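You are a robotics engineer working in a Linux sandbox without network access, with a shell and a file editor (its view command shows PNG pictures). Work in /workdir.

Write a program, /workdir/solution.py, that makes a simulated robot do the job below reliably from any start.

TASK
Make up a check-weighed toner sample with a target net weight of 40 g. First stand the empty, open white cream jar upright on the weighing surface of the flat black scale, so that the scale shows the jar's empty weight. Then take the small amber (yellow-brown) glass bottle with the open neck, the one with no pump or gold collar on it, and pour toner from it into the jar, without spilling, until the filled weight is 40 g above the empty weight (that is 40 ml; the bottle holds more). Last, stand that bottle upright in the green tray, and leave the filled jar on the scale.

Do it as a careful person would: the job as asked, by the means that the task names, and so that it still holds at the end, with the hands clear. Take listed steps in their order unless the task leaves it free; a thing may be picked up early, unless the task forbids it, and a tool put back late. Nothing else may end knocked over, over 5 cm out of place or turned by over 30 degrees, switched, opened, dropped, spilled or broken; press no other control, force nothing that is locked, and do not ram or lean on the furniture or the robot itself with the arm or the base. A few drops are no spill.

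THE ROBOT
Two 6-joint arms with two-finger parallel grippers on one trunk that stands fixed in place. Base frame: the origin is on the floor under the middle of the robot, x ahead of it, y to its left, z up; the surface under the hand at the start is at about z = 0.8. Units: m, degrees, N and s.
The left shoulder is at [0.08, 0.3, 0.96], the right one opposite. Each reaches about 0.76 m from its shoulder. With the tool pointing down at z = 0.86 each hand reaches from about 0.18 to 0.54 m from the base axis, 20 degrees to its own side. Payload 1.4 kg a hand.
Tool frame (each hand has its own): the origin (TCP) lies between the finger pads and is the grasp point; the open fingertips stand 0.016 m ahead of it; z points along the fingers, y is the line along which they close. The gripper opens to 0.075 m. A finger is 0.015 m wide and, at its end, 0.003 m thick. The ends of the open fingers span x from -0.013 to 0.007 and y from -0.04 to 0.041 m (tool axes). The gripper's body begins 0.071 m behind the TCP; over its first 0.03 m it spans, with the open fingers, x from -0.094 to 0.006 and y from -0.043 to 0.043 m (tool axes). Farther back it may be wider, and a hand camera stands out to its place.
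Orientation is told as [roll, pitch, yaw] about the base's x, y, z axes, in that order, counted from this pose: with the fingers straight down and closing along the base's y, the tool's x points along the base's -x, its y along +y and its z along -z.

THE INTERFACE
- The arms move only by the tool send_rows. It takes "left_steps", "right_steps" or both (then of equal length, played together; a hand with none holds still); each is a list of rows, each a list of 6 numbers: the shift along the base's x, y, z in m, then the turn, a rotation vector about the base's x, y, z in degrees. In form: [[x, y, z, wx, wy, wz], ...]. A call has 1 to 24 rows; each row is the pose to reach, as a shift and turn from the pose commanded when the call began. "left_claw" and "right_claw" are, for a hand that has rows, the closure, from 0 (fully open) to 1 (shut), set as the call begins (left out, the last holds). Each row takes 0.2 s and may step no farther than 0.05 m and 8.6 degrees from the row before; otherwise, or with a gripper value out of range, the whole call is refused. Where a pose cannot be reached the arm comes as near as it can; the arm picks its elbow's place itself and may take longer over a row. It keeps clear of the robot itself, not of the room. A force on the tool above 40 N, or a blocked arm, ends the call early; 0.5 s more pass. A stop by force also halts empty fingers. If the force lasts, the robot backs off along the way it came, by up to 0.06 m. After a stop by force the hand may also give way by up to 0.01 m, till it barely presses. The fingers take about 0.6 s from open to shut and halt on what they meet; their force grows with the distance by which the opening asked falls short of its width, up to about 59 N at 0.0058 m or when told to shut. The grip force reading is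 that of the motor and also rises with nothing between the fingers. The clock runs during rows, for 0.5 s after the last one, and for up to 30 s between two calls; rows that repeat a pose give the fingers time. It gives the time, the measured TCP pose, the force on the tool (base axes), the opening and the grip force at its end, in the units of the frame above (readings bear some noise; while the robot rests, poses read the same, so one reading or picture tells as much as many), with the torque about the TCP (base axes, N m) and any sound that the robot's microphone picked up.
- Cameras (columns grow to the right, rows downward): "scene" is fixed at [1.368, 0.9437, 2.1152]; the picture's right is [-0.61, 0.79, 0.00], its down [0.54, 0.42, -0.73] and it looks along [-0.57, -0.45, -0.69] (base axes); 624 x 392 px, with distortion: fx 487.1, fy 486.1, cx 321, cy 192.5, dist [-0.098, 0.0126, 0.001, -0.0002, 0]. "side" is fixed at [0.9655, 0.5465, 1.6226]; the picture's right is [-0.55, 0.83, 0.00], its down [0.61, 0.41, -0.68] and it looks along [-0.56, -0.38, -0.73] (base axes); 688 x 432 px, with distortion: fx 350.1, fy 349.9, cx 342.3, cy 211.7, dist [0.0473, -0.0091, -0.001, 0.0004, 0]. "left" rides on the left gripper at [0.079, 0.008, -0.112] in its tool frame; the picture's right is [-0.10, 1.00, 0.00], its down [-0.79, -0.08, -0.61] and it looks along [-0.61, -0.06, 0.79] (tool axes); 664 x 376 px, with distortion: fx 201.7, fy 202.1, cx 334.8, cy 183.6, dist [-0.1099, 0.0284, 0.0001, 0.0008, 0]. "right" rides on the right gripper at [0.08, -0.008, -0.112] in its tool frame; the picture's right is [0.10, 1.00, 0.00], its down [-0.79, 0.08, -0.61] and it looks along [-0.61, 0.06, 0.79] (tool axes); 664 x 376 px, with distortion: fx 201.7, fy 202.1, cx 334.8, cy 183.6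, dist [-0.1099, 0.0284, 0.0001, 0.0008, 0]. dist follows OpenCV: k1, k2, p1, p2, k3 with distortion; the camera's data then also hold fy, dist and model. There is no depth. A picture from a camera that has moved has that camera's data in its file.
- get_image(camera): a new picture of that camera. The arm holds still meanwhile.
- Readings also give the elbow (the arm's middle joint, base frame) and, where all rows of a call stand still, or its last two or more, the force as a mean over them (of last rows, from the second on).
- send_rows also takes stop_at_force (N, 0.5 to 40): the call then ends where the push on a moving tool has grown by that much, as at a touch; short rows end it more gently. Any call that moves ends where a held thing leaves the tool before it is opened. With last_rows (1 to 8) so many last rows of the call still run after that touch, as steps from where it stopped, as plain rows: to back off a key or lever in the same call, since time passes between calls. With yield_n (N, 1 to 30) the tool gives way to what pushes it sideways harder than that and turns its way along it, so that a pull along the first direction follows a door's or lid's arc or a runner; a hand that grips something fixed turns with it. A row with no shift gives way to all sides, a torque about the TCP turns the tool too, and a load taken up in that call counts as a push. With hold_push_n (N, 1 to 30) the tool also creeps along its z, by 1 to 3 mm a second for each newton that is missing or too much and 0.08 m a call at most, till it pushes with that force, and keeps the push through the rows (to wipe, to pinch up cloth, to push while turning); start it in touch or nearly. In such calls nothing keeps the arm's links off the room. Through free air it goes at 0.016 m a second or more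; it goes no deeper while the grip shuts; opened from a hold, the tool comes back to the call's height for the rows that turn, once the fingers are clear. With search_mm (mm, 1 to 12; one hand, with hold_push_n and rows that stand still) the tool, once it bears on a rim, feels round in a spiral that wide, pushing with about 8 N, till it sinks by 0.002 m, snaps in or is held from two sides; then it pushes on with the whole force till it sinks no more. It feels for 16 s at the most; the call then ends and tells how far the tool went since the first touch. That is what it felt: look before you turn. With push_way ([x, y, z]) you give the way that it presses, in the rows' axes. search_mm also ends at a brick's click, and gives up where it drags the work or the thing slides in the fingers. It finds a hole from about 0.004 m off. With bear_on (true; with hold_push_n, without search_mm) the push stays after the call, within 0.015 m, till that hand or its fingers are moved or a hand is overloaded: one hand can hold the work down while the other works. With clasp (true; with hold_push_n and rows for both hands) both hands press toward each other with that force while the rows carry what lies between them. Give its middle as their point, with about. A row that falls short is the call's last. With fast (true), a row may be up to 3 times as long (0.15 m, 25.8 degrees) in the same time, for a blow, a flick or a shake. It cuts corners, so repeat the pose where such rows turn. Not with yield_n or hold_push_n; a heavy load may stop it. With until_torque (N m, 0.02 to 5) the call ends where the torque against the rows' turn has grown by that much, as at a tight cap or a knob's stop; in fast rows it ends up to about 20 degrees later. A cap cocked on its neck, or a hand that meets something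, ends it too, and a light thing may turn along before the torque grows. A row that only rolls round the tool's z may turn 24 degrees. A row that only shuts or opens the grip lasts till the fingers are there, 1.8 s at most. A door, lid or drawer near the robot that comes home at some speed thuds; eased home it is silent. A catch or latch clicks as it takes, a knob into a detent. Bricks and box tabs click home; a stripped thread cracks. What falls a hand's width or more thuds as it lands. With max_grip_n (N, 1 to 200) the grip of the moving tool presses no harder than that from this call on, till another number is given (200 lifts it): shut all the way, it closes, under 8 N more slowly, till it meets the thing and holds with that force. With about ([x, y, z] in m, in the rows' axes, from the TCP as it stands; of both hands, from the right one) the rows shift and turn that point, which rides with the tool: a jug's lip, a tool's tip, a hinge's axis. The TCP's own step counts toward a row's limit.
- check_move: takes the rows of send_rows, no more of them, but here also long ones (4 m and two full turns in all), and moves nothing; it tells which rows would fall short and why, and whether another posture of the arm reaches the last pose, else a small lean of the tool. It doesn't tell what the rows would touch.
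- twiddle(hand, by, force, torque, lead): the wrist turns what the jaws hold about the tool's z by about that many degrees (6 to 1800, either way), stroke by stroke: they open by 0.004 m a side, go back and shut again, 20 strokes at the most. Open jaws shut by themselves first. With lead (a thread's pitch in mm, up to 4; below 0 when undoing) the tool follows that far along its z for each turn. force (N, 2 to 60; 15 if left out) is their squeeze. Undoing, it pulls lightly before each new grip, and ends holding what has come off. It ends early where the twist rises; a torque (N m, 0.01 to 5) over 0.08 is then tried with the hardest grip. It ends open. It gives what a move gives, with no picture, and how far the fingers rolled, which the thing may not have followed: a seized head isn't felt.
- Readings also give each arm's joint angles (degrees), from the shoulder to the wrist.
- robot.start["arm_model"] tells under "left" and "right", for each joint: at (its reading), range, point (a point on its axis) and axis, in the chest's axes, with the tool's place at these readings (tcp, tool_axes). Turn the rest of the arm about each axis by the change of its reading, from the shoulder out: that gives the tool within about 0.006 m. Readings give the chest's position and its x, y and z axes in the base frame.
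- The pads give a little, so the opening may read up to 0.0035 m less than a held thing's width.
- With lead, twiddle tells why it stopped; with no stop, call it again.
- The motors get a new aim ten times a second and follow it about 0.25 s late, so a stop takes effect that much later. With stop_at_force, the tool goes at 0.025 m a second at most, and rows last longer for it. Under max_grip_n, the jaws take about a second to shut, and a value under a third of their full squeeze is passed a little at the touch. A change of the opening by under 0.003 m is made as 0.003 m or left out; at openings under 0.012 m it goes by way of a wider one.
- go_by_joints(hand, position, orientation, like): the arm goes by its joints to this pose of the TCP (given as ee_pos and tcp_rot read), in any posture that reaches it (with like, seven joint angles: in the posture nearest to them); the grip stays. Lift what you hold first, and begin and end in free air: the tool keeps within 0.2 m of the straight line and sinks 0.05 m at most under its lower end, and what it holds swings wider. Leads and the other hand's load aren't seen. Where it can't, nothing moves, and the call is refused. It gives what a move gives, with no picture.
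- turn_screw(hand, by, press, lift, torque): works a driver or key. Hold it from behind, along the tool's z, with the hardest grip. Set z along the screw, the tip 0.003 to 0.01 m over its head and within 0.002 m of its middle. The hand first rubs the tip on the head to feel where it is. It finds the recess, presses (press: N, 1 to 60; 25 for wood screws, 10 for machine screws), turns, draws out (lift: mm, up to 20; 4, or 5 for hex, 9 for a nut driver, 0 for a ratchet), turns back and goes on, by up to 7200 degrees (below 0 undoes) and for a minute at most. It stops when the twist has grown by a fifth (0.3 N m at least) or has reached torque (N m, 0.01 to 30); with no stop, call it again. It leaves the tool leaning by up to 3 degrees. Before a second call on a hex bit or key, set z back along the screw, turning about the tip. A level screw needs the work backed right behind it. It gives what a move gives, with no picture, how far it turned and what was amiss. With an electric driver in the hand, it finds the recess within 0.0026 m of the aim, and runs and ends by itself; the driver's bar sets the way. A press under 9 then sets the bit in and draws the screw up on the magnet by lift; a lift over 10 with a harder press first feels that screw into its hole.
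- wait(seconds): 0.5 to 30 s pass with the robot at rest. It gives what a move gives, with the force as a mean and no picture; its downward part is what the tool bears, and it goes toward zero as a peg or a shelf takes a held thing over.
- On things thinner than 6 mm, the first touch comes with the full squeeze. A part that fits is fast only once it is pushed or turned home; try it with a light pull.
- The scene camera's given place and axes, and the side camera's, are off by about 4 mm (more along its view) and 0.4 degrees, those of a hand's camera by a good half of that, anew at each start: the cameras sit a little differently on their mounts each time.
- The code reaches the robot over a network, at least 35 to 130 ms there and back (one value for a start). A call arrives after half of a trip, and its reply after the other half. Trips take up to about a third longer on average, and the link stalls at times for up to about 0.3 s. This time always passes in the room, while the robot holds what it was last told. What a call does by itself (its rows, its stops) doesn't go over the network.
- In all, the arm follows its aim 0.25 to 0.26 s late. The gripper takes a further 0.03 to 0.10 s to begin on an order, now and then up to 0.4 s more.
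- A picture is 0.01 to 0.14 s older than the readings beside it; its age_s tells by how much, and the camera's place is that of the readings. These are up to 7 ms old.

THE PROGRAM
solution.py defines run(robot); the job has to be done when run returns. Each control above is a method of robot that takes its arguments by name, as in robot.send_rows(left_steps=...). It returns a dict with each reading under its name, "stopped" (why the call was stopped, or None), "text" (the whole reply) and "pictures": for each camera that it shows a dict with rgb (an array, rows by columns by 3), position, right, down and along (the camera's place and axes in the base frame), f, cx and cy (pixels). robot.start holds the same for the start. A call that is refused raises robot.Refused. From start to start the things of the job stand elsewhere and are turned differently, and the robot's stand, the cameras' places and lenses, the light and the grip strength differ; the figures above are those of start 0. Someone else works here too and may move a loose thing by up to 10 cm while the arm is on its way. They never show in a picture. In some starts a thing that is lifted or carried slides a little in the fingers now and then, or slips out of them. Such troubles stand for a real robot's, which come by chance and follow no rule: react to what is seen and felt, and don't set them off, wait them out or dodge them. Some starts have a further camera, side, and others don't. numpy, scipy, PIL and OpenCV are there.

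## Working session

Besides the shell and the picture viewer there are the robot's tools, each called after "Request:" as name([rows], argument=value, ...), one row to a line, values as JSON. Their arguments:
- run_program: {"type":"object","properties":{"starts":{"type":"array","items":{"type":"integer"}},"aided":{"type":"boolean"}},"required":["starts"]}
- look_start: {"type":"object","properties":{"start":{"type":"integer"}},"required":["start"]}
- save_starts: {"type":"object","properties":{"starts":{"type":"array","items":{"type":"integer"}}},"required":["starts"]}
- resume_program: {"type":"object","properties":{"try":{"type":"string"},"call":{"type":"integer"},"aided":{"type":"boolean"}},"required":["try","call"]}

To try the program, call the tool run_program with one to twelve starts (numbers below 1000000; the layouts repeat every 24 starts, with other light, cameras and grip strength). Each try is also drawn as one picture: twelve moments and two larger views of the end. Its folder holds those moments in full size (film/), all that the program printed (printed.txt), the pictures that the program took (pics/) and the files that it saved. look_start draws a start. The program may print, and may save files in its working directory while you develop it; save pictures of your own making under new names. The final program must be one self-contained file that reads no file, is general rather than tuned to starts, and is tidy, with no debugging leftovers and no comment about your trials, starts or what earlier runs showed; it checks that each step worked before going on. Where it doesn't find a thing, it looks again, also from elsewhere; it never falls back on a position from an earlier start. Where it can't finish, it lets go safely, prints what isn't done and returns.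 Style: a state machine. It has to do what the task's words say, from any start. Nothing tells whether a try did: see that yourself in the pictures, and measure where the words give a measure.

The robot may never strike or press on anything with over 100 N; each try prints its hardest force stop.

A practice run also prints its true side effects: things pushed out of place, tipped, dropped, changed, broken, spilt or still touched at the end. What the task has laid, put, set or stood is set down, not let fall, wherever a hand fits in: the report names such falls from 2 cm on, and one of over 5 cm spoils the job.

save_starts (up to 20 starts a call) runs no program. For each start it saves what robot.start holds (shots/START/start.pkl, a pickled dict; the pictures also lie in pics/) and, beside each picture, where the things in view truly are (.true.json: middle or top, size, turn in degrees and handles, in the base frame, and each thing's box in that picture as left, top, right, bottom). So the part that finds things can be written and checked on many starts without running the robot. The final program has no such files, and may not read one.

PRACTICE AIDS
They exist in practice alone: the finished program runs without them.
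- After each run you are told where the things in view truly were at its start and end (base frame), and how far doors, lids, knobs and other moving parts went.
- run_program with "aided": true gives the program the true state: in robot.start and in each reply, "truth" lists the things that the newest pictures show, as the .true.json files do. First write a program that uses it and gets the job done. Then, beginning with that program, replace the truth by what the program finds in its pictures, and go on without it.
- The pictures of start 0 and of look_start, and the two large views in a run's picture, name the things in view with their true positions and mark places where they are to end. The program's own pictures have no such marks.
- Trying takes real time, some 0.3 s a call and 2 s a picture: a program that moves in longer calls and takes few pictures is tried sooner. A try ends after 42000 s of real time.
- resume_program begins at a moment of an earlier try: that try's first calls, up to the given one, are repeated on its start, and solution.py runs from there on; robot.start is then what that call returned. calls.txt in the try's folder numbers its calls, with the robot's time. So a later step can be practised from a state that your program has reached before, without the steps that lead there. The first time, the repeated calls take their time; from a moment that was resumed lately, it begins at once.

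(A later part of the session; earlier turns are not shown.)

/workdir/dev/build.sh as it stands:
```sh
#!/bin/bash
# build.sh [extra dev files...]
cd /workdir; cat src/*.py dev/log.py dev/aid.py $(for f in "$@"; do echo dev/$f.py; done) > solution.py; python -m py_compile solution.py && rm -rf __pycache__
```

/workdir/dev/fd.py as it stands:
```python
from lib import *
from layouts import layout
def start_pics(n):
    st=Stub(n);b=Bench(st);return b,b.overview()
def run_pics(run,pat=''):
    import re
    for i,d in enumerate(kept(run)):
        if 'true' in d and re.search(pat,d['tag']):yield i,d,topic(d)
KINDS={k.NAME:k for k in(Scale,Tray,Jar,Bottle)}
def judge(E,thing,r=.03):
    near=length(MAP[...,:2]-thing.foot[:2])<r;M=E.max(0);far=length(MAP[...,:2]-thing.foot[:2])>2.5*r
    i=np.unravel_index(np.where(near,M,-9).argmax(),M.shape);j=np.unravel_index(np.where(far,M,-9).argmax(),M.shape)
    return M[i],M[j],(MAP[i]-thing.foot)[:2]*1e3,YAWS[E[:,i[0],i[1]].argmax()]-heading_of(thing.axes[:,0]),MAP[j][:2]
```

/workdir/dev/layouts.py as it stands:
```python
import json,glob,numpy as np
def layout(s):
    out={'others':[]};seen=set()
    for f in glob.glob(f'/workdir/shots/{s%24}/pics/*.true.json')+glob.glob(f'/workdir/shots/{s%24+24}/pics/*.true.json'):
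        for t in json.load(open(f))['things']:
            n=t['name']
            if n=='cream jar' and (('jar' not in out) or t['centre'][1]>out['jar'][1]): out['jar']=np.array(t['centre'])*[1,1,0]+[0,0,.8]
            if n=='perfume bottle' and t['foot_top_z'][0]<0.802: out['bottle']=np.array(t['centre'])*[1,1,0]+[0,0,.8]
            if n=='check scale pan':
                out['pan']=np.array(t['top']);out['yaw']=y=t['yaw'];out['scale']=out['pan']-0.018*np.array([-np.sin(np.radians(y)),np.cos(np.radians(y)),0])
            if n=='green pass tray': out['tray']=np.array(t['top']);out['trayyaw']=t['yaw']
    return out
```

```bash
cd /workdir && cat src/40_arm.py src/60_finding.py
```

```text
# ----------------------------------------------------------------------------
# The arms: readings, self-calibration and moves
# ----------------------------------------------------------------------------

OPEN = 0.075
USUAL_LEAD = np.array([0.0, 0.0, 0.005, 0.0, 0.0, 0.0])
ERROR_SPREAD = np.array([
    0.6, 0.6, 0.6, 4.0, 2.0, 3.5,  # the joints' offsets
    0.003, 0.003, 0.003,  # the base's shift
    0.002, 0.002, 0.0035, 0.25, 0.25, 0.25,  # the camera's shift and turn on its mount
    0.02, 0.02, 4.0])  # the shift and yaw of the scale that is sighted
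VIEW_SPREAD = np.array([0.001] * 3 + [0.25] * 3)
# A finger as rows of spheres: tool z, their places along tool x, and the finger's thickness.
FINGER = [(0.012, (0.002, -0.006), 0.006), (0.0, (0.002, -0.008, -0.016), 0.008),
          (-0.015, (0.0, -0.015, -0.028), 0.012), (-0.03, (-0.002, -0.022, -0.042), 0.017),
          (-0.045, (-0.005, -0.03, -0.056), 0.024), (-0.058, (-0.006, -0.044, -0.082), 0.025)]


class Trouble(Exception):
    """A step of the job has not worked."""


class Blocked(Trouble):
    """An arm has no clear route to where it should go, and has not moved."""


def twist_between(first, second):
    return np.concatenate([second[0] - first[0], to_rotvec(second[1] @ first[1].swapaxes(-1, -2))], -1)


def gripper_spheres(gap, sign):
    """Fingers, body, motor, stalk and camera, as (x, y, z, radius) in the tool's frame."""
    fingers = [(x, side * (gap + thickness) / 2, z, thickness / 2)
               for z, places, thickness in FINGER for x in places for side in (-1, 1)]
    body = [(x, y, -0.082, 0.019) for x in (-0.012, -0.044, -0.076) for y in (-0.026, 0, 0.026)]
    motor = [(-0.044, 0.0, z, 0.036) for z in (-0.105, -0.135)]
    camera = [(x, -0.008 * sign, -0.12, r) for x, r in ((0.02, 0.015), (0.05, 0.012), (0.086, 0.019))]
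    return np.array(fingers + body + motor + camera)


class Arm:
    def __init__(self, robot, reading, hand):
        self.robot, self.reading, self.hand = robot, reading, hand
        self.nominal = Chain(hand)
        self.home = self.joints
        self.aim, self.goal, self.lead = self.read_pose, self.home, np.zeros(6)
        self.grip = None
        self.tried = []
        self.forget()
        picture, (position, R) = self.snap(), self.read_pose
        self.mount = (picture.position - position) @ R, R.T @ picture.axes
        self.frame = picture.placed(*self.mount)

    # Where it is

    @property
    def read_pose(self):
        R = Rotation.from_euler("xyz", self.reading[f"{self.hand}_tcp_rot"], degrees=True)
        return np.array(self.reading[f"{self.hand}_ee_pos"]), R.as_matrix() @ FINGERS_DOWN

    @property
    def joints(self):
        return self.nominal.solve(*self.read_pose)[0]

    @property
    def pose(self):
        return self.chain.pose(self.joints)

    @property
    def gap(self):
        return self.reading[f"{self.hand}_finger_gap"]

    @property
    def held(self):
        return self.grip.carried_by(*self.pose)

    @property
    def holds_badly(self):
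        """Whether the held vessel has slid far from where the fingers are meant to hold it."""
        return bool(self.grip) and length(self.grip.at((self.grip.GRIP_HEIGHT + 0.003) * UP)) > 0.012

    def tool_spheres(self, grip):
        tool = gripper_spheres(2 * grip.RADIUS if grip else OPEN, self.chain.sign)
        return np.r_[np.c_[grip.at(grip.SPHERES[:, :3]), grip.SPHERES[:, 3]], tool] if grip else tool

    def spheres(self, joints, grip=None):
        """Spheres that cover the arm's links (the first seven), what it holds, and the gripper."""
        (shoulder, elbow, forearm, wrist, tcp), R = self.chain.links(joints)
        links = [(shoulder + elbow) / 2, *np.linspace(elbow, forearm, 5), wrist]
        tool = self.tool_spheres(grip)
        centres = np.concatenate(
            [np.stack(links, -2), tcp[..., None, :] + tool[:, :3] @ R.swapaxes(-1, -2)], -2)
        radii = np.r_[0.05, 0.06, 0.05, 0.045, 0.04, 0.045, 0.055, tool[:, 3]]
        return np.concatenate([centres, np.ones_like(centres[..., :1]) * radii[:, None]], -1)

    # The camera, and what its views of the scale tell about the arm

    def snap(self):
        return Picture(self.robot.get_image(camera=self.hand)["pictures"][self.hand])

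    def would_show(self, point, position, R, grip):
        """Whether the camera would see a point past the gripper, with the tool at this pose."""
        self.frame.blockers = self.tool_spheres(grip)[:-3]
        return self.frame.shows(apply(R.swapaxes(-1, -2), point - position), 10)

    def forget(self):
        self.sightings, self.error, self.spread = [], np.zeros(18), ERROR_SPREAD.copy()
        self.refine_error()

    def camera_pose(self, joints, error):
        position, R = Chain(self.hand, error, self.home).pose(joints)
        place, axes = self.mount
        return position + R @ (place + error[9:12]), R @ from_rotvec(error[12:15]) @ axes

    @property
    def camera(self):
        return self.camera_pose(self.joints, self.error)

    def mismatch(self, joints, scale, view):
        """How far a view (the camera's pose in the scale's frame) is from the expected one,
        and how the expected one changes with the error."""
        def miss(error):
            seen = view.carried_by(*scale.slid(*error[15:]).pose)
            return twist_between(self.camera_pose(joints, error), seen.pose)

        now, steps = miss(self.error), ERROR_SPREAD * 1e-3
        return now, np.stack([now - miss(self.error + step) for step in np.diag(steps)], 1) / steps

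    def sight(self, picture, scale):
        """Refines the arm's error from a picture of the scale, if that is seen in it."""
        expected = scale.slid(*self.error[15:])
        jacobian = self.mismatch(self.joints, scale, Thing(*self.camera).seen_from(*expected.pose))[1]
        spread = np.linalg.cholesky(jacobian @ self.covariance @ jacobian.T + np.diag(3 * VIEW_SPREAD) ** 2)
        outline = expected.outline(picture.position)
        fit = fit_outline(lambda values: (picture.nudged(spread @ values), outline), np.ones(6))
        log('  sight', self.hand, round(fit.support, 2), round(fit.visible, 2), (spread @ fit.values * ([1e3] * 3 + [1] * 3)).round(1))  #DEV
        if fit.support > 0.7 and fit.visible > 0.6:
            seen = picture.nudged(spread @ fit.values)
            view = Thing(seen.position, seen.axes).seen_from(*expected.pose)
            scatter = spread @ np.linalg.inv(fit.information + 0.01 * np.eye(6)) @ spread.T
            self.sightings.append((self.joints, scale, view, np.linalg.inv(scatter + np.diag(VIEW_SPREAD ** 2))))
            self.refine_error()
            log('  error', round(self.misfit, 1), (self.error * ([1] * 6 + [1e3] * 6 + [1] * 3 + [1e3, 1e3, 1])).round(1))  #DEV

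    def anchor(self, scale):
        """From now on, the scale that has been sighted is taken to lie just here."""
        self.sightings = [(joints, scale, *rest) for joints, _, *rest in self.sightings]
        self.error[15:], self.spread[15:] = 0.0, 1e-5
        self.refine_error()

    def refine_error(self):
        for _ in range(4):
            information, pull, self.misfit = np.diag(self.spread ** -2), -self.error / self.spread ** 2, 0.0
            for *sighting, weight in self.sightings:
                miss, jacobian = self.mismatch(*sighting)
                information += jacobian.T @ weight @ jacobian
                pull += jacobian.T @ weight @ miss
                self.misfit = max(self.misfit, miss @ weight @ miss)
            self.covariance = np.linalg.inv(information)
            self.error = self.error + self.covariance @ pull
        self.chain = Chain(self.hand, self.error, self.home)

    # Moves. The arm is meant to be at `goal`; it is commanded to `aim`, which lies beyond
    # the goal by `lead`, to make up for sag and friction.

    @property
    def miss(self):
        return twist_between(self.read_pose, self.nominal.pose(self.goal))

    def paced(self, waypoints, pace):
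        """Joints for each row through the waypoints, easing in and out; pace 1 is the longest rows."""
        corners = np.vstack([self.goal, waypoints])
        path = np.vstack([np.linspace(a, b, 30) for a, b in zip(corners, corners[1:])])
        position, R = self.nominal.pose(path)
        steps = np.maximum(length(np.diff(position, axis=0)) / 0.035,
                           length(to_rotvec(R[1:] @ R[:-1].swapaxes(1, 2))) / 7.0)
        progress = np.r_[0.0, np.cumsum(steps / pace + 1e-9)]
        count = np.arange(math.ceil(min(progress[-1] + 2, 2 * progress[-1])))
        speed = np.minimum(np.minimum(count, count[::-1]) + 1, 3)
        marks = np.cumsum(speed) / speed.sum() * progress[-1]
        return np.stack([np.interp(marks, progress, q) for q in path.T], 1)

    def can_follow(self, waypoints):
        """Asks the robot whether its own limits let it through the waypoints."""
        path = self.paced(waypoints, 1.0)
        path = path[::-math.ceil(len(path) / 24)][::-1]
        rows = twist_between(self.aim, self.nominal.pose(path))
        for before, turned in zip(rows[:, 3:], rows[1:, 3:]):
            if length(turned - before) > 180.0:
                turned -= 360.0 * unit(turned)
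        try:
            reply = self.robot.check_move(**{f"{self.hand}_steps": rows.tolist()})
        except self.robot.Refused:
            log('  CHECK refused')  #DEV
            return False
        if any("fall short" in key for key in reply): log('  CHECK', reply['text'][:200], np.round(waypoints[-1]))  #DEV
        return not any("fall short" in key for key in reply)

    def follow(self, waypoints, pace=1.0, lead=None):
        path = self.paced(waypoints, pace)
        limit = np.array([0.025] * 3 + [3.0] * 3)
        lead = self.lead if lead is None else np.clip(lead, -limit, limit)
        change = lead - self.lead
        change /= max(1.0, length(change[:3]) / 0.012 / len(path), length(change[3:]) / 1.2 / len(path))
        leads = np.linspace(self.lead, self.lead + change, len(path) + 1)[1:]
        position, R = self.nominal.pose(path)
        self.goal, self.lead = path[-1], leads[-1]
        self.send(position + leads[:, :3], from_rotvec(leads[:, 3:]) @ R)

    def reach(self, position, R, pace):
        """Goes straight to a pose close by."""
        joints, slack = self.chain.solve(position, R)
        if slack < 0.2:
            raise Trouble(f"the {self.hand} arm cannot reach that far")
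        self.follow([joints], pace)

    def send(self, position, R, **options):
        for first in range(0, len(position), 24):
            part = position[first:first + 24], R[first:first + 24]
            rows = twist_between(self.aim, part)
            reply = self.robot.send_rows(**{f"{self.hand}_steps": rows.tolist()}, **options)
            self.reading.update(reply)
            self.aim = part[0][-1], part[1][-1]
            log(f"   {self.hand[0]} t={reply['t']} n={len(rows)} p={self.pose[0]} miss={(self.miss * ([1e3] * 3 + [1] * 3)).round(1)} lead={(self.lead[:3] * 1e3).round(0)} gap={self.gap}", reply['stopped'] or '', *[v for k, v in reply.items() if 'reach' in k or 'sound' in k or 'heard' in k])  #DEV
            if reply["stopped"] or any("out of reach" in key for key in reply):
                self.aim, self.goal, self.lead = self.read_pose, self.joints, np.zeros(6)
                self.check_grip()
                raise Trouble(f"the {self.hand} arm was stopped on its way")
            self.check_grip()

    def settle(self, tolerance=0.002, tries=3):
        """Leads the aim past the goal by as much as the arm stays short of it."""
        for _ in range(tries):
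            if length(self.miss[:3]) < tolerance and length(self.miss[3:]) < 600 * tolerance:
                break
            self.follow([self.goal], lead=self.lead + self.miss)

    @contextlib.contextmanager
    def trying(self, plan):
        """If what follows goes wrong, later plans prefer other postures."""
        try:
            yield
        except Trouble:
            self.tried.append(plan.joints[0])
            raise

    def work_fingers(self, closure, **options):
        self.send(*[np.array([part] * 2) for part in self.aim], **{f"{self.hand}_claw": closure}, **options)

    def check_grip(self):
        if self.grip and self.gap < 2 * self.grip.RADIUS - 0.012:
            name, self.grip = self.grip.NAME, None
            raise Trouble(f"the {name} slipped out of the {self.hand} hand")

    def let_go(self):
        self.grip = None
        for _ in range(3):
            if self.gap < OPEN - 0.001:
                self.work_fingers(0.0)


# ----------------------------------------------------------------------------
# Finding things in pictures
# ----------------------------------------------------------------------------

YAWS = np.arange(-180.0, 0.0, 5.0)
KERNEL = CELL * np.stack([*np.mgrid[-40:41, -40:41], np.zeros((81, 81))], -1)


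def is_seen(picture, thing, fit):
    """Whether a fit has found the thing. Glass has faint edges, so the bottle is
    also told by its tint, wherever what lies behind it is not amber too."""
    if fit.visible < 0.35 or not isinstance(thing, Bottle):
        return fit.visible >= 0.35 and fit.support > 0.5
    outline = thing.outline(picture.position)
    pixels, normals = outline.seen_in(picture)
    reach = 0.0035 / picture.pixel_size(thing.foot) * normals
    inside, behind = picture.sample("amber", np.array([pixels - reach, pixels + reach]), 1.4)
    tint = np.where(behind < 0.28, np.tanh((inside - behind) / 0.1), 0.3)[picture.shows(outline.points)]
    log('    tint', tint.mean().round(2))  #DEV
    is_seen.tint = tint.mean()  #DEV
    return tint.mean() > 0.55 and fit.support > 0.37


def refit(picture, thing):
    """Where a standing thing appears to be in a picture, or None.
    Its edges may all show about half a pixel inside or outside the true outline."""
    def model(values):
        outline = thing.slid(*values[:4]).outline(picture.position, thing)
        outline.points += values[4] * outline.outward
        return picture, outline

    sigma = [0.007, 0.007, 1.5, 0.002, 0.5 * picture.pixel_size(thing.foot)]
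    fit = fit_outline(model, sigma, thing.PLANES, softness=1.3)
    log('  refit', thing.NAME, round(fit.support, 2), round(fit.visible, 2), (fit.values * [1e3, 1e3, 1, 1e3, 1e3]).round(1))  #DEV
    found = thing.slid(*fit.values[:4])
    return found if is_seen(picture, found, fit) else None


def slide_of(picture, vessel):
    """How far a held vessel appears to have slid between the fingers, in its own axes."""
    slides = np.stack(combinations(np.linspace(-0.02, 0.014, 18), np.linspace(-0.0012, 0.0012, 5),
                                   np.linspace(-0.03, 0.012, 43)), 1)
    outline = vessel.outline(picture.position)
    pixels = picture.project(outline.points + apply(vessel.axes, slides)[:, None])
    steps = edge_steps(picture, "light", pixels, outline.seen_in(picture)[1], 0.7)
    score = np.tanh(outline.signed(steps) / 0.09).sum(1) - length(slides * [700.0, 0.0, 200.0])
    return slides[score.argmax()] * [1.0, 0.0, 1.0]


def laid_flat(picture, name, points):
    """One of a picture's planes laid over the map, and where the picture shows the map."""
    return picture.sample(name, picture.project(points), 1.0), picture.shows(points).astype(np.float32)


def correlate(plane, kernel):
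    return cv2.filter2D(plane, -1, kernel.astype(np.float32), borderType=cv2.BORDER_CONSTANT)


def scale_evidence(picture, ground):
    """The edges of a dark slab of the scale's size, with a light window toward the robot."""
    light, shown = laid_flat(picture, "light", ground + 0.8 * Scale.HEIGHT * UP)
    slope = np.array(np.gradient(cv2.GaussianBlur(light, (0, 0), 1.0)))
    planes = [*(shown * slope / (np.hypot(*slope) + 0.012)), shown]
    layers = []
    for yaw in YAWS:
        edges, kernel = Scale(np.zeros(3), turn(2, yaw)).outline(UP), np.zeros(KERNEL.shape)
        x, y, _ = np.round(edges.points / CELL).astype(int).T + len(KERNEL) // 2
        np.add.at(kernel, (x, y), (edges.polarity[:, None] * edges.outward - 0.4 * UP) / len(x))
        layers.append(sum(correlate(plane, kernel[..., i]) for i, plane in enumerate(planes)))
    return np.array(layers)


def tray_evidence(picture, ground):
    """A green patch of the tray's size."""
    green, shown = laid_flat(picture, "green", ground + Tray.HEIGHT / 2 * UP)
    plane = shown * (np.clip(green / 0.08 - 0.7, 0.0, 1.0) - 0.5)
    layers = []
    for yaw in YAWS:
        outside = block_distance(KERNEL @ turn(2, yaw), Tray.SIZE, 0.016, 1.0)
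        kernel = np.clip(0.5 - outside / 0.06, 0.0, 1.0)
        layers.append(correlate(plane, kernel / kernel.sum()))
    return np.array(layers)


def jar_evidence(picture, ground):
    """A light, colourless rim round a darker mouth."""
    top, ways = ground + Jar.HEIGHT * UP, toward(np.arange(0, 360, 20))[:, None, None]
    rings = [picture.project(top + radius * ways) for radius in (0.021, 0.0285, 0.037)]
    mouth, rim, beyond = [picture.sample("light", ring, 1.0) for ring in rings]
    vivid, green = [picture.sample(name, rings[1], 1.0).mean(0) for name in ("vivid", "green")]
    ridge = (np.tanh((rim - mouth) / 0.04) + 0.3 * np.tanh((rim - beyond) / 0.04)).mean(0)
    return [picture.shows(top) * np.maximum(ridge - vivid - 6 * np.maximum(green, 0.0) - 0.6, -0.25)]


def bottle_evidence(picture, ground):
    """A body and neck that are more amber than what lies beside them, but not gold, red or green."""
    aside, score = unit(np.cross(UP, picture.position - ground)), 0.0
    for height, radius in ((0.012, 0.032), (0.03, 0.032), (0.05, 0.032), (0.075, 0.024)):
        pixels = picture.project(ground + height * UP + np.multiply.outer([0.0, -radius, radius], aside))
        amber, green = [picture.sample(name, pixels, 1.4) for name in ("amber", "green")]
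        off_hue = np.abs(green[0] + 0.55 * amber[0] - 0.8 * np.maximum(green[1:].min(0), 0.0))
        score += np.tanh((amber[0] - np.maximum(amber[1:].max(0), 0.0)) / 0.2)
        score -= 3 * np.maximum(amber[0] - 0.6, 0.0) + 4 * np.maximum(off_hue - 0.08, 0.0)
    return [picture.shows(ground + 0.03 * UP) * np.maximum(score / 4 - 0.45, -0.25)]


EVIDENCE = {Scale: scale_evidence, Tray: tray_evidence, Jar: jar_evidence, Bottle: bottle_evidence}


class Search:
    """Sums up what pictures say for and against each place and yaw of a thing.
    A place that no picture has shown stays near 0, and so comes up when nothing better is left."""

    def __init__(self, kind, ground, expected):
        self.kind, self.ground = kind, ground
        reach = length(np.abs(ground[..., :2]) - [0.06, 0.3])
        self.score = np.where(reach < 0.72 + np.max(kind.SIZE) / 2, -0.3 * length(ground - expected), -np.inf)[None]

    def add(self, picture):
        evidence = np.array(EVIDENCE[self.kind](picture, self.ground), np.float32)
        nearby = np.array([cv2.dilate(layer, np.ones((7, 7))) for layer in evidence])
        steepness = np.clip(unit(picture.position - self.ground)[..., 2] / 0.2 - 1.5, 0.0, 1.0)
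        self.score = self.score + steepness * (evidence + nearby) / 2

    def best(self):
        layer, *cell = np.unravel_index(self.score.argmax(), self.score.shape)
        return self.kind(self.ground[tuple(cell)], turn(2, YAWS[layer]))

    def score_near(self, thing):
        return self.score[:, length(self.ground - thing.foot) < 0.02].max()

    def doubt(self, thing):
        self.score = self.score - 0.4 * np.exp(-(length(self.ground - thing.foot) / 0.06) ** 4)


def recognise(picture, guess, ground):
    """The thing, if a close picture shows it near the guess."""
    kind = type(guess)
    evidence = np.array(EVIDENCE[kind](picture, ground)) * (length(ground - guess.foot) < 0.07)
    layer, *cell = np.unravel_index(evidence.argmax(), evidence.shape)
    log('  recognise', kind.NAME, round(float(evidence.max()), 2), ((ground[tuple(cell)] - guess.foot) * 1e3).round())  #DEV
    return kind(ground[tuple(cell)], turn(2, YAWS[layer])) if evidence.max() > 0.1 else None


def clutter_map(pictures, things):
    """Each cell's distance from the nearest place where something unknown may stand:
    one over which the pictures show neither the bare, grey bench nor a known thing."""
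    probes, bare, shown = MAP + 0.03 * UP, 0.0, 0.0
    for picture in pictures:
        pixels, visible = picture.project(probes), picture.shows(probes)
        plain = (picture.sample("vivid", pixels, 1.0) < 0.2) & (picture.sample("light", pixels, 1.0) > 0.62)
        for point in np.linspace(probes, probes - 0.05 * unit(picture.position - probes), 4):
            for thing in things:
                plain |= thing.covers(point, 0.008) & (point[..., 2] < thing.foot[2] + thing.HEIGHT + 0.005)
        bare, shown = bare + (plain & visible), shown + visible
    cluttered = bare <= 0.3 * shown
    for thing in things:
        cluttered &= ~thing.covers(MAP, 0.015)
    cluttered = cv2.morphologyEx(cluttered.astype(np.uint8), cv2.MORPH_OPEN, np.ones((3, 3)))
    return CELL * cv2.distanceTransform(1 - cluttered, cv2.DIST_L2, 5)
```

```bash
cd /workdir/dev && sed -i 's/^refit_grip=lambda p,g,pose:g/slide_of=lambda p,v:np.zeros(3)/' fake.py && grep -n slide_of fake.py && nproc && (time ./fkall) 2>&1
```

```text
36:slide_of=lambda p,v:np.zeros(3)
2
0 sim 242.3 cpu 11 bottle l 0.21 (25, 11, 28) pour [260. 0. 10. 0.] l 0.08 (16, 7, 102) c0.855 0 c0.894 58 view r 2.93 (48, 24, 29) 0.32 0.67 0.77 c0.894 58 put l 0.01 (14, 15, 65) c0.864 0
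1 sim 255.5 cpu 11 bottle l 0.1 (41, 11, 96) pour [232. 0. 10. 0.] l 0.21 (11, 7, 74) c0.855 0 c0.894 58 view r 2.66 (10, 23, 44) 0.32 0.82 1.0 c0.894 58 put l 0.24 (9, 15, 52) c0.868 8
2 sim 261.1 cpu 12 bottle l 0.1 (25, 11, 35) pour [240. 0. 10. 0.] l 0.24 (14, 7, 73) c0.855 0 c0.894 58 view r 1.83 (42, 25, 38) 0.21 0.54 0.92 c0.894 58 put l 0.08 (13, 15, 64) c0.864 0
3 sim 237.3 cpu 11 bottle l 0.1 (16, 11, 30) pour [248. 0. 10. 0.] l 0.28 (18, 7, 98) c0.855 0 c0.894 58 view r 2.04 (47, 24, 40) 0.27 0.65 0.81 c0.894 58 put l 0.17 (14, 15, 69) c0.866 0
4 sim 287.1 cpu 11 bottle l 0.11 (17, 11, 28) pour [240. 0. 10. 0.] l 0.3 (17, 7, 86) c0.855 0 c0.894 58 view r 2.91 (29, 25, 27) 0.32 0.77 0.71 c0.894 58 put l 0.01 (13, 15, 64) c0.864 0
5 sim 245.1 cpu 11 bottle r 0.1 (33, 11, 80) pour [280. 0. 0. 0.] r 0.04 (13, 7, 81) c0.855 0 c0.894 58 view l 1.24 (19, 33, 38) 0.24 0.7 1.0 c0.894 58 put r 0.14 (11, 15, 29) c0.865 8
6 sim 246.1 cpu 11 bottle l 0.1 (14, 11, 26) pour [224. 0. 40. 0.014] l 3.97 (1, 3, 29) c0.855 0 c0.908 58 view r 1.05 (16, 29, 78) 0.21 0.77 1.0 c0.908 58 put l 0.01 (15, 15, 20) c0.864 0
7 sim 266.1 cpu 12 bottle r 0.08 (29, 22, 82) pour [288. 0. 0. 0.] r 0.2 (14, 7, 61) c0.855 0 c0.894 58 view l 1.01 (58, 30, 34) 0.24 0.89 0.81 c0.894 58 put r 0.0 (14, 17, 62) c0.87 0
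8 sim 283.7 cpu 12 bottle r 0.0 (31, 22, 40) pour [292. 0. 0. 0.] r 0.01 (14, 7, 60) c0.855 0 c0.894 58 view l 1.07 (42, 35, 71) 0.27 0.8 0.77 c0.894 58 put r 0.01 (14, 18, 66) c0.87 0
9 sim 277.7 cpu 11 bottle l 0.25 (33, 11, 15) pour [244. 0. 10. 0.] l 0.26 (13, 7, 62) c0.864 0 c0.894 58 view r 1.96 (44, 33, 114) 0.32 0.72 0.88 c0.894 58 put l 0.01 (16, 15, 68) c0.864 0
10 sim 247.9 cpu 11 bottle r 0.0 (22, 22, 36) pour [284. 0. 0. 0.] r 0.11 (12, 7, 17) c0.855 0 c0.894 58 view l 1.36 (50, 29, 35) 0.24 0.61 1.0 c0.894 58 put r 0.01 (18, 18, 41) c0.865 0
11 sim 254.5 cpu 11 bottle l 0.1 (21, 11, 44) pour [244. -0.5 10. 0. ] l 0.34 (11, 7, 77) c0.855 0 c0.894 58 view r 2.33 (26, 30, 27) 0.32 0.77 1.0 c0.894 58 put l 0.01 (13, 15, 64) c0.864 0
12 sim 247.1 cpu 11 bottle r 0.1 (50, 11, 58) pour [284. 0. 0. 0.] r 0.0 (12, 7, 93) c0.855 0 c0.894 58 view l 1.38 (32, 29, 50) 0.24 0.67 1.0 c0.894 58 put r 0.3 (11, 13, 27) c0.865 8
13 sim 269.9 cpu 13 bottle r 0.1 (41, 11, 28) pour [296. 0. 10. 0.] r 0.04 (16, 7, 94) c0.858 0 c0.894 58 view l 1.46 (49, 25, 36) route lacks 0.008 0.27 0.8 0.71 route lacks 0.004 c0.894 58 put r 0.35 (11, 14, 23) c0.922 0
14 sim 237.1 cpu 11 bottle l 0.1 (43, 11, 97) pour [244. 0. 10. 0.] l 0.19 (15, 7, 87) c0.855 0 c0.894 58 view r 2.13 (52, 26, 169) 0.21 0.66 0.58 c0.894 58 put l 0.01 (13, 15, 66) c0.864 0
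15 sim 245.1 cpu 11 bottle l 0.12 (16, 11, 19) pour [236. 0. 10. 0.] l 0.63 (9, 7, 67) c0.855 0 c0.894 58 view r 2.32 (10, 26, 44) 0.32 0.82 0.94 c0.894 58 put l 0.03 (10, 15, 61) c0.864 0
16 sim 258.9 cpu 12 bottle l 1.46 (18, 11, -10) pour [ 60. 0. -30. 0.007] l 1.69 (10, 4, 53) c0.977 0 c0.901 58 view r 1.51 (53, 31, 126) 0.24 0.65 0.85 c0.901 58 put l 0.04 (13, 15, 22) c0.928 8
17 sim 278.9 cpu 12 bottle l 0.21 (16, 11, 18) pour [240. 0. 10. 0.] l 0.46 (15, 7, 78) c0.856 0 c0.894 58 view r 1.96 (25, 28, 39) 0.32 0.78 1.0 c0.894 58 put l 0.0 (33, 15, 83) c0.864 0
18 sim 284.7 cpu 11 bottle l 0.14 (17, 11, 27) pour [244. 0. 10. 0.] l 0.31 (15, 7, 91) c0.855 0 c0.894 58 view r 2.43 (24, 23, 39) 0.32 0.78 0.75 c0.894 58 put l 0.0 (13, 15, 78) c0.864 0
19 sim 256.9 cpu 13 bottle l 0.1 (22, 11, 27) pour [ 68. 0. -30. 0.007] l 2.4 (2, 4, 61) c0.95 8 c0.986 58 view r 1.5 (53, 31, 52) 0.24 0.65 1.0 c1.037 58 put l 0.18 (10, 15, 17) c0.887 0
20 sim 249.9 cpu 13 bottle r 0.11 (21, 11, 42) pour [300. 0. 10. 0.] r 0.05 (12, 7, 89) c0.855 0 c0.894 58 view l 1.35 (35, 32, 36) 0.27 0.69 0.79 c0.894 58 put r 0.2 (10, 15, 18) c0.898 0
21 sim 240.9 cpu 11 bottle r 0.1 (18, 11, 63) pour [264. 0. 10. 0.] r 0.05 (14, 7, 120) c0.855 0 c0.894 58 view l 1.34 (16, 31, 42) 0.21 0.65 1.0 c0.894 58 put r 0.37 (8, 12, 40) c0.879 8
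22 sim 261.1 cpu 12 bottle r 1.24 (11, 11, -6) pour [292. 0. 10. 0.] r 0.07 (10, 7, 84) c0.855 0 c0.894 58 view l 0.89 (57, 26, 101) 0.18 0.77 1.0 route lacks 0.008 c0.894 58 put r 0.13 (10, 13, 19) c0.908 0
23 sim 243.9 cpu 11 bottle l 0.1 (30, 11, 64) pour [256. 0. 10. 0.] l 0.19 (19, 7, 97) c0.855 0 c0.894 58 view r 2.59 (12, 24, 31) 0.32 0.77 1.0 c0.894 58 put l 0.01 (12, 15, 62) c0.864 0

real	2m23.205s
user	4m33.426s
sys	0m8.494s
```

```bash
cd /workdir && cat dev/log.py dev/aid.py dev/lg dev/fin.py; dev/build.sh
```

```text
# ---- dev logging ----
import pickle, time as _time
np.set_printoptions(precision=4,suppress=True,linewidth=200)
_LOG=open('log.txt','w');_PICS=[]
def log(*a):
    print(*a,file=_LOG);_LOG.flush()
def keep(tag,pic,**kw):
    d=dict(tag=tag,img=cv2.imencode('.png',pic.rgb.astype(np.uint8))[1],f=pic.focal[0],fy=pic.focal[1],cx=pic.centre[0],cy=pic.centre[1],dist=pic.dist,position=pic.position,right=pic.axes[:,0],down=pic.axes[:,1],along=pic.axes[:,2],blockers=pic.blockers,**kw)
    _PICS.append(1)
    with open('kept%d.pkl'%(len(_PICS)//80),'ab') as f: pickle.dump(d,f)

# ---- dev: truth stands in for finding; pictures are kept ----
TRUTH={}
_run=run
def note_truth(r):
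    tr=r.get('truth') or []
    if isinstance(tr,dict): tr=tr.get('things',[])
    TRUTH['last']=tr
    for t in tr:
        n=t['name']
        if n=='check scale':TRUTH[Scale]=Scale(at_height(t['centre'],.8),turn(2,t['yaw']))
        elif n=='green pass tray':TRUTH[Tray]=Tray(at_height(t['top'],.8),turn(2,t['yaw']))
        elif 'centre' in t and 'size' in t:
            kind={'cream jar':Jar,'perfume bottle':Bottle}.get(n)
            if kind is Jar and any(u['name']=='jar lid' and length(np.array(u['centre'][:2])-t['centre'][:2])<.01 for u in tr):kind=None
            if kind is Jar and Jar in TRUTH and length(TRUTH[Jar].foot[:2]-t['centre'][:2])>.13 and t['centre'][1]<TRUTH[Jar].foot[1]+.05:kind=None
            if kind is Bottle and abs(t['foot_top_z'][0]-.804)<.002 and not(Tray in TRUTH and length(TRUTH[Tray].foot[:2]-t['centre'][:2])<.15):kind=None
            if kind:
                TRUTH[kind]=kind(np.array(t['centre'])-kind.HEIGHT/2*UP);TRUTH[kind.NAME]=t
            else:TRUTH.setdefault('others',{})[tuple(np.round(t['centre'][:2],2))]=t
        elif 'top' in t and 'tray' in n:TRUTH.setdefault('others',{})[n]=t
class Spy:
    def __init__(s,robot):s.r=robot;s.start=robot.start;s.Refused=robot.Refused;note_truth(robot.start)
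    def __getattr__(s,n):return getattr(s.r,n)
    def get_image(s,**k):
        r=s.r.get_image(**k);note_truth(r);return r
import inspect
def caller():
    return '/'.join([f.function for f in inspect.stack(0)[2:7] if f.function in dir(Job)+dir(Bench) and f.function!='run'][::-1])
_look,_overview,_track,_read=Bench.look,Bench.overview,Bench.track,Bench.read
def truths():
    return dict(truth=TRUTH['last'],true={k.NAME:(v.foot,v.axes) for k,v in TRUTH.items() if isinstance(k,type)})
def look(s,arm):
    p=_look(s,arm);tag=caller()
    keep(tag,p,hand=arm.hand,joints=arm.joints,error=arm.error,mount=arm.mount,t=s.reading['t'],believed={k.NAME:(v.foot,v.axes) for k,v in s.things.items()},held=[(a.hand,a.grip.NAME,a.held.foot,a.held.axes,a.pose) for a in s.arms if a.grip],**truths())
    for a in s.arms:
        if a.grip and TRUTH.get(a.grip.NAME) in TRUTH['last']:
            t=TRUTH[a.grip.NAME];log('    held err',len(_PICS)-1,((t['centre']-a.held.at(a.grip.HEIGHT/2*UP))*1e3).round(),t['tilt'],round(float(a.held.tilt),1))
    return p
def overview(s):
    ps=_overview(s)
    for n,p in ps.items():keep(caller(),p,hand=n,t=s.reading['t'],believed={k.NAME:(v.foot,v.axes) for k,v in s.things.items()},**truths())
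    return ps
def track(s,kind,*arms):
    th=_track(s,kind,*arms)
    if kind in TRUTH:log('    track err',len(_PICS)-1,((TRUTH[kind].foot-th)*1e3).round(1))
    return th
def read(s,arms):
    v=_read(s,arms);log('    read',v,getattr(read_display,'note',''));return v
Bench.look,Bench.overview,Bench.track,Bench.read=look,overview,track,read
_find,_mapc=Bench.find,Bench.map_clutter
def find(s,kind):
    _find(s,kind);th=s.things[kind]
    log('  FOUND',kind.NAME,len(_PICS)-1,th.foot,round(float(heading_of(th.axes[:,0]))),*((((TRUTH[kind].foot-th.foot)*1e3).round(),round(float(heading_of(TRUTH[kind].axes[:,0])))) if kind in TRUTH else ()))
def map_clutter(s):
    _mapc(s);pickle.dump((s.clutter,{k.NAME:v.pose for k,v in s.things.items()},TRUTH.get('others',{})),open('clutter%d.pkl'%len(_PICS),'wb'))
    if Scale in TRUTH:log('  scale err',((TRUTH[Scale].foot-s.things[Scale].foot)*1e3).round(1))
Bench.find,Bench.map_clutter=find,map_clutter
class Enough(Exception):pass
def run(robot):
    t=_time.time()
    try:_run(Spy(robot))
    except Enough:print('dry end')
    log('END real',round(_time.time()-t),'cpu',round(_time.process_time()),'pics',len(_PICS))
#!/bin/bash
# lg RUN [from-regex] [lines]
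grep -v -E '^   [lr] t=.*gap=[0-9.]* *$|    read|  sight|  error|plan view|plan rise' /workdir/runs/$1/log.txt | sed -n "/${2:-.}/,\$p" | head -${3:-200} | cut -c1-170
from fd import *
ims=[]
for run in sys.argv[1:]:
    K=[d for d in kept(run) if 'weigh' in d['tag'] and d['hand'] in HANDS]
    if not K:continue
    d=K[-1];p=topic(d);s=Scale(*d['believed']['scale'])
    im=rect(p,s.at(.018*UP),s.axes[:,0],-s.axes[:,1],(-.11,.11),(-.11,.12),.00055,.7);cv2.putText(im,run,(2,12),0,.45,(0,255,255));ims.append(im)
sheet(ims,4,'../view/a.png')
```

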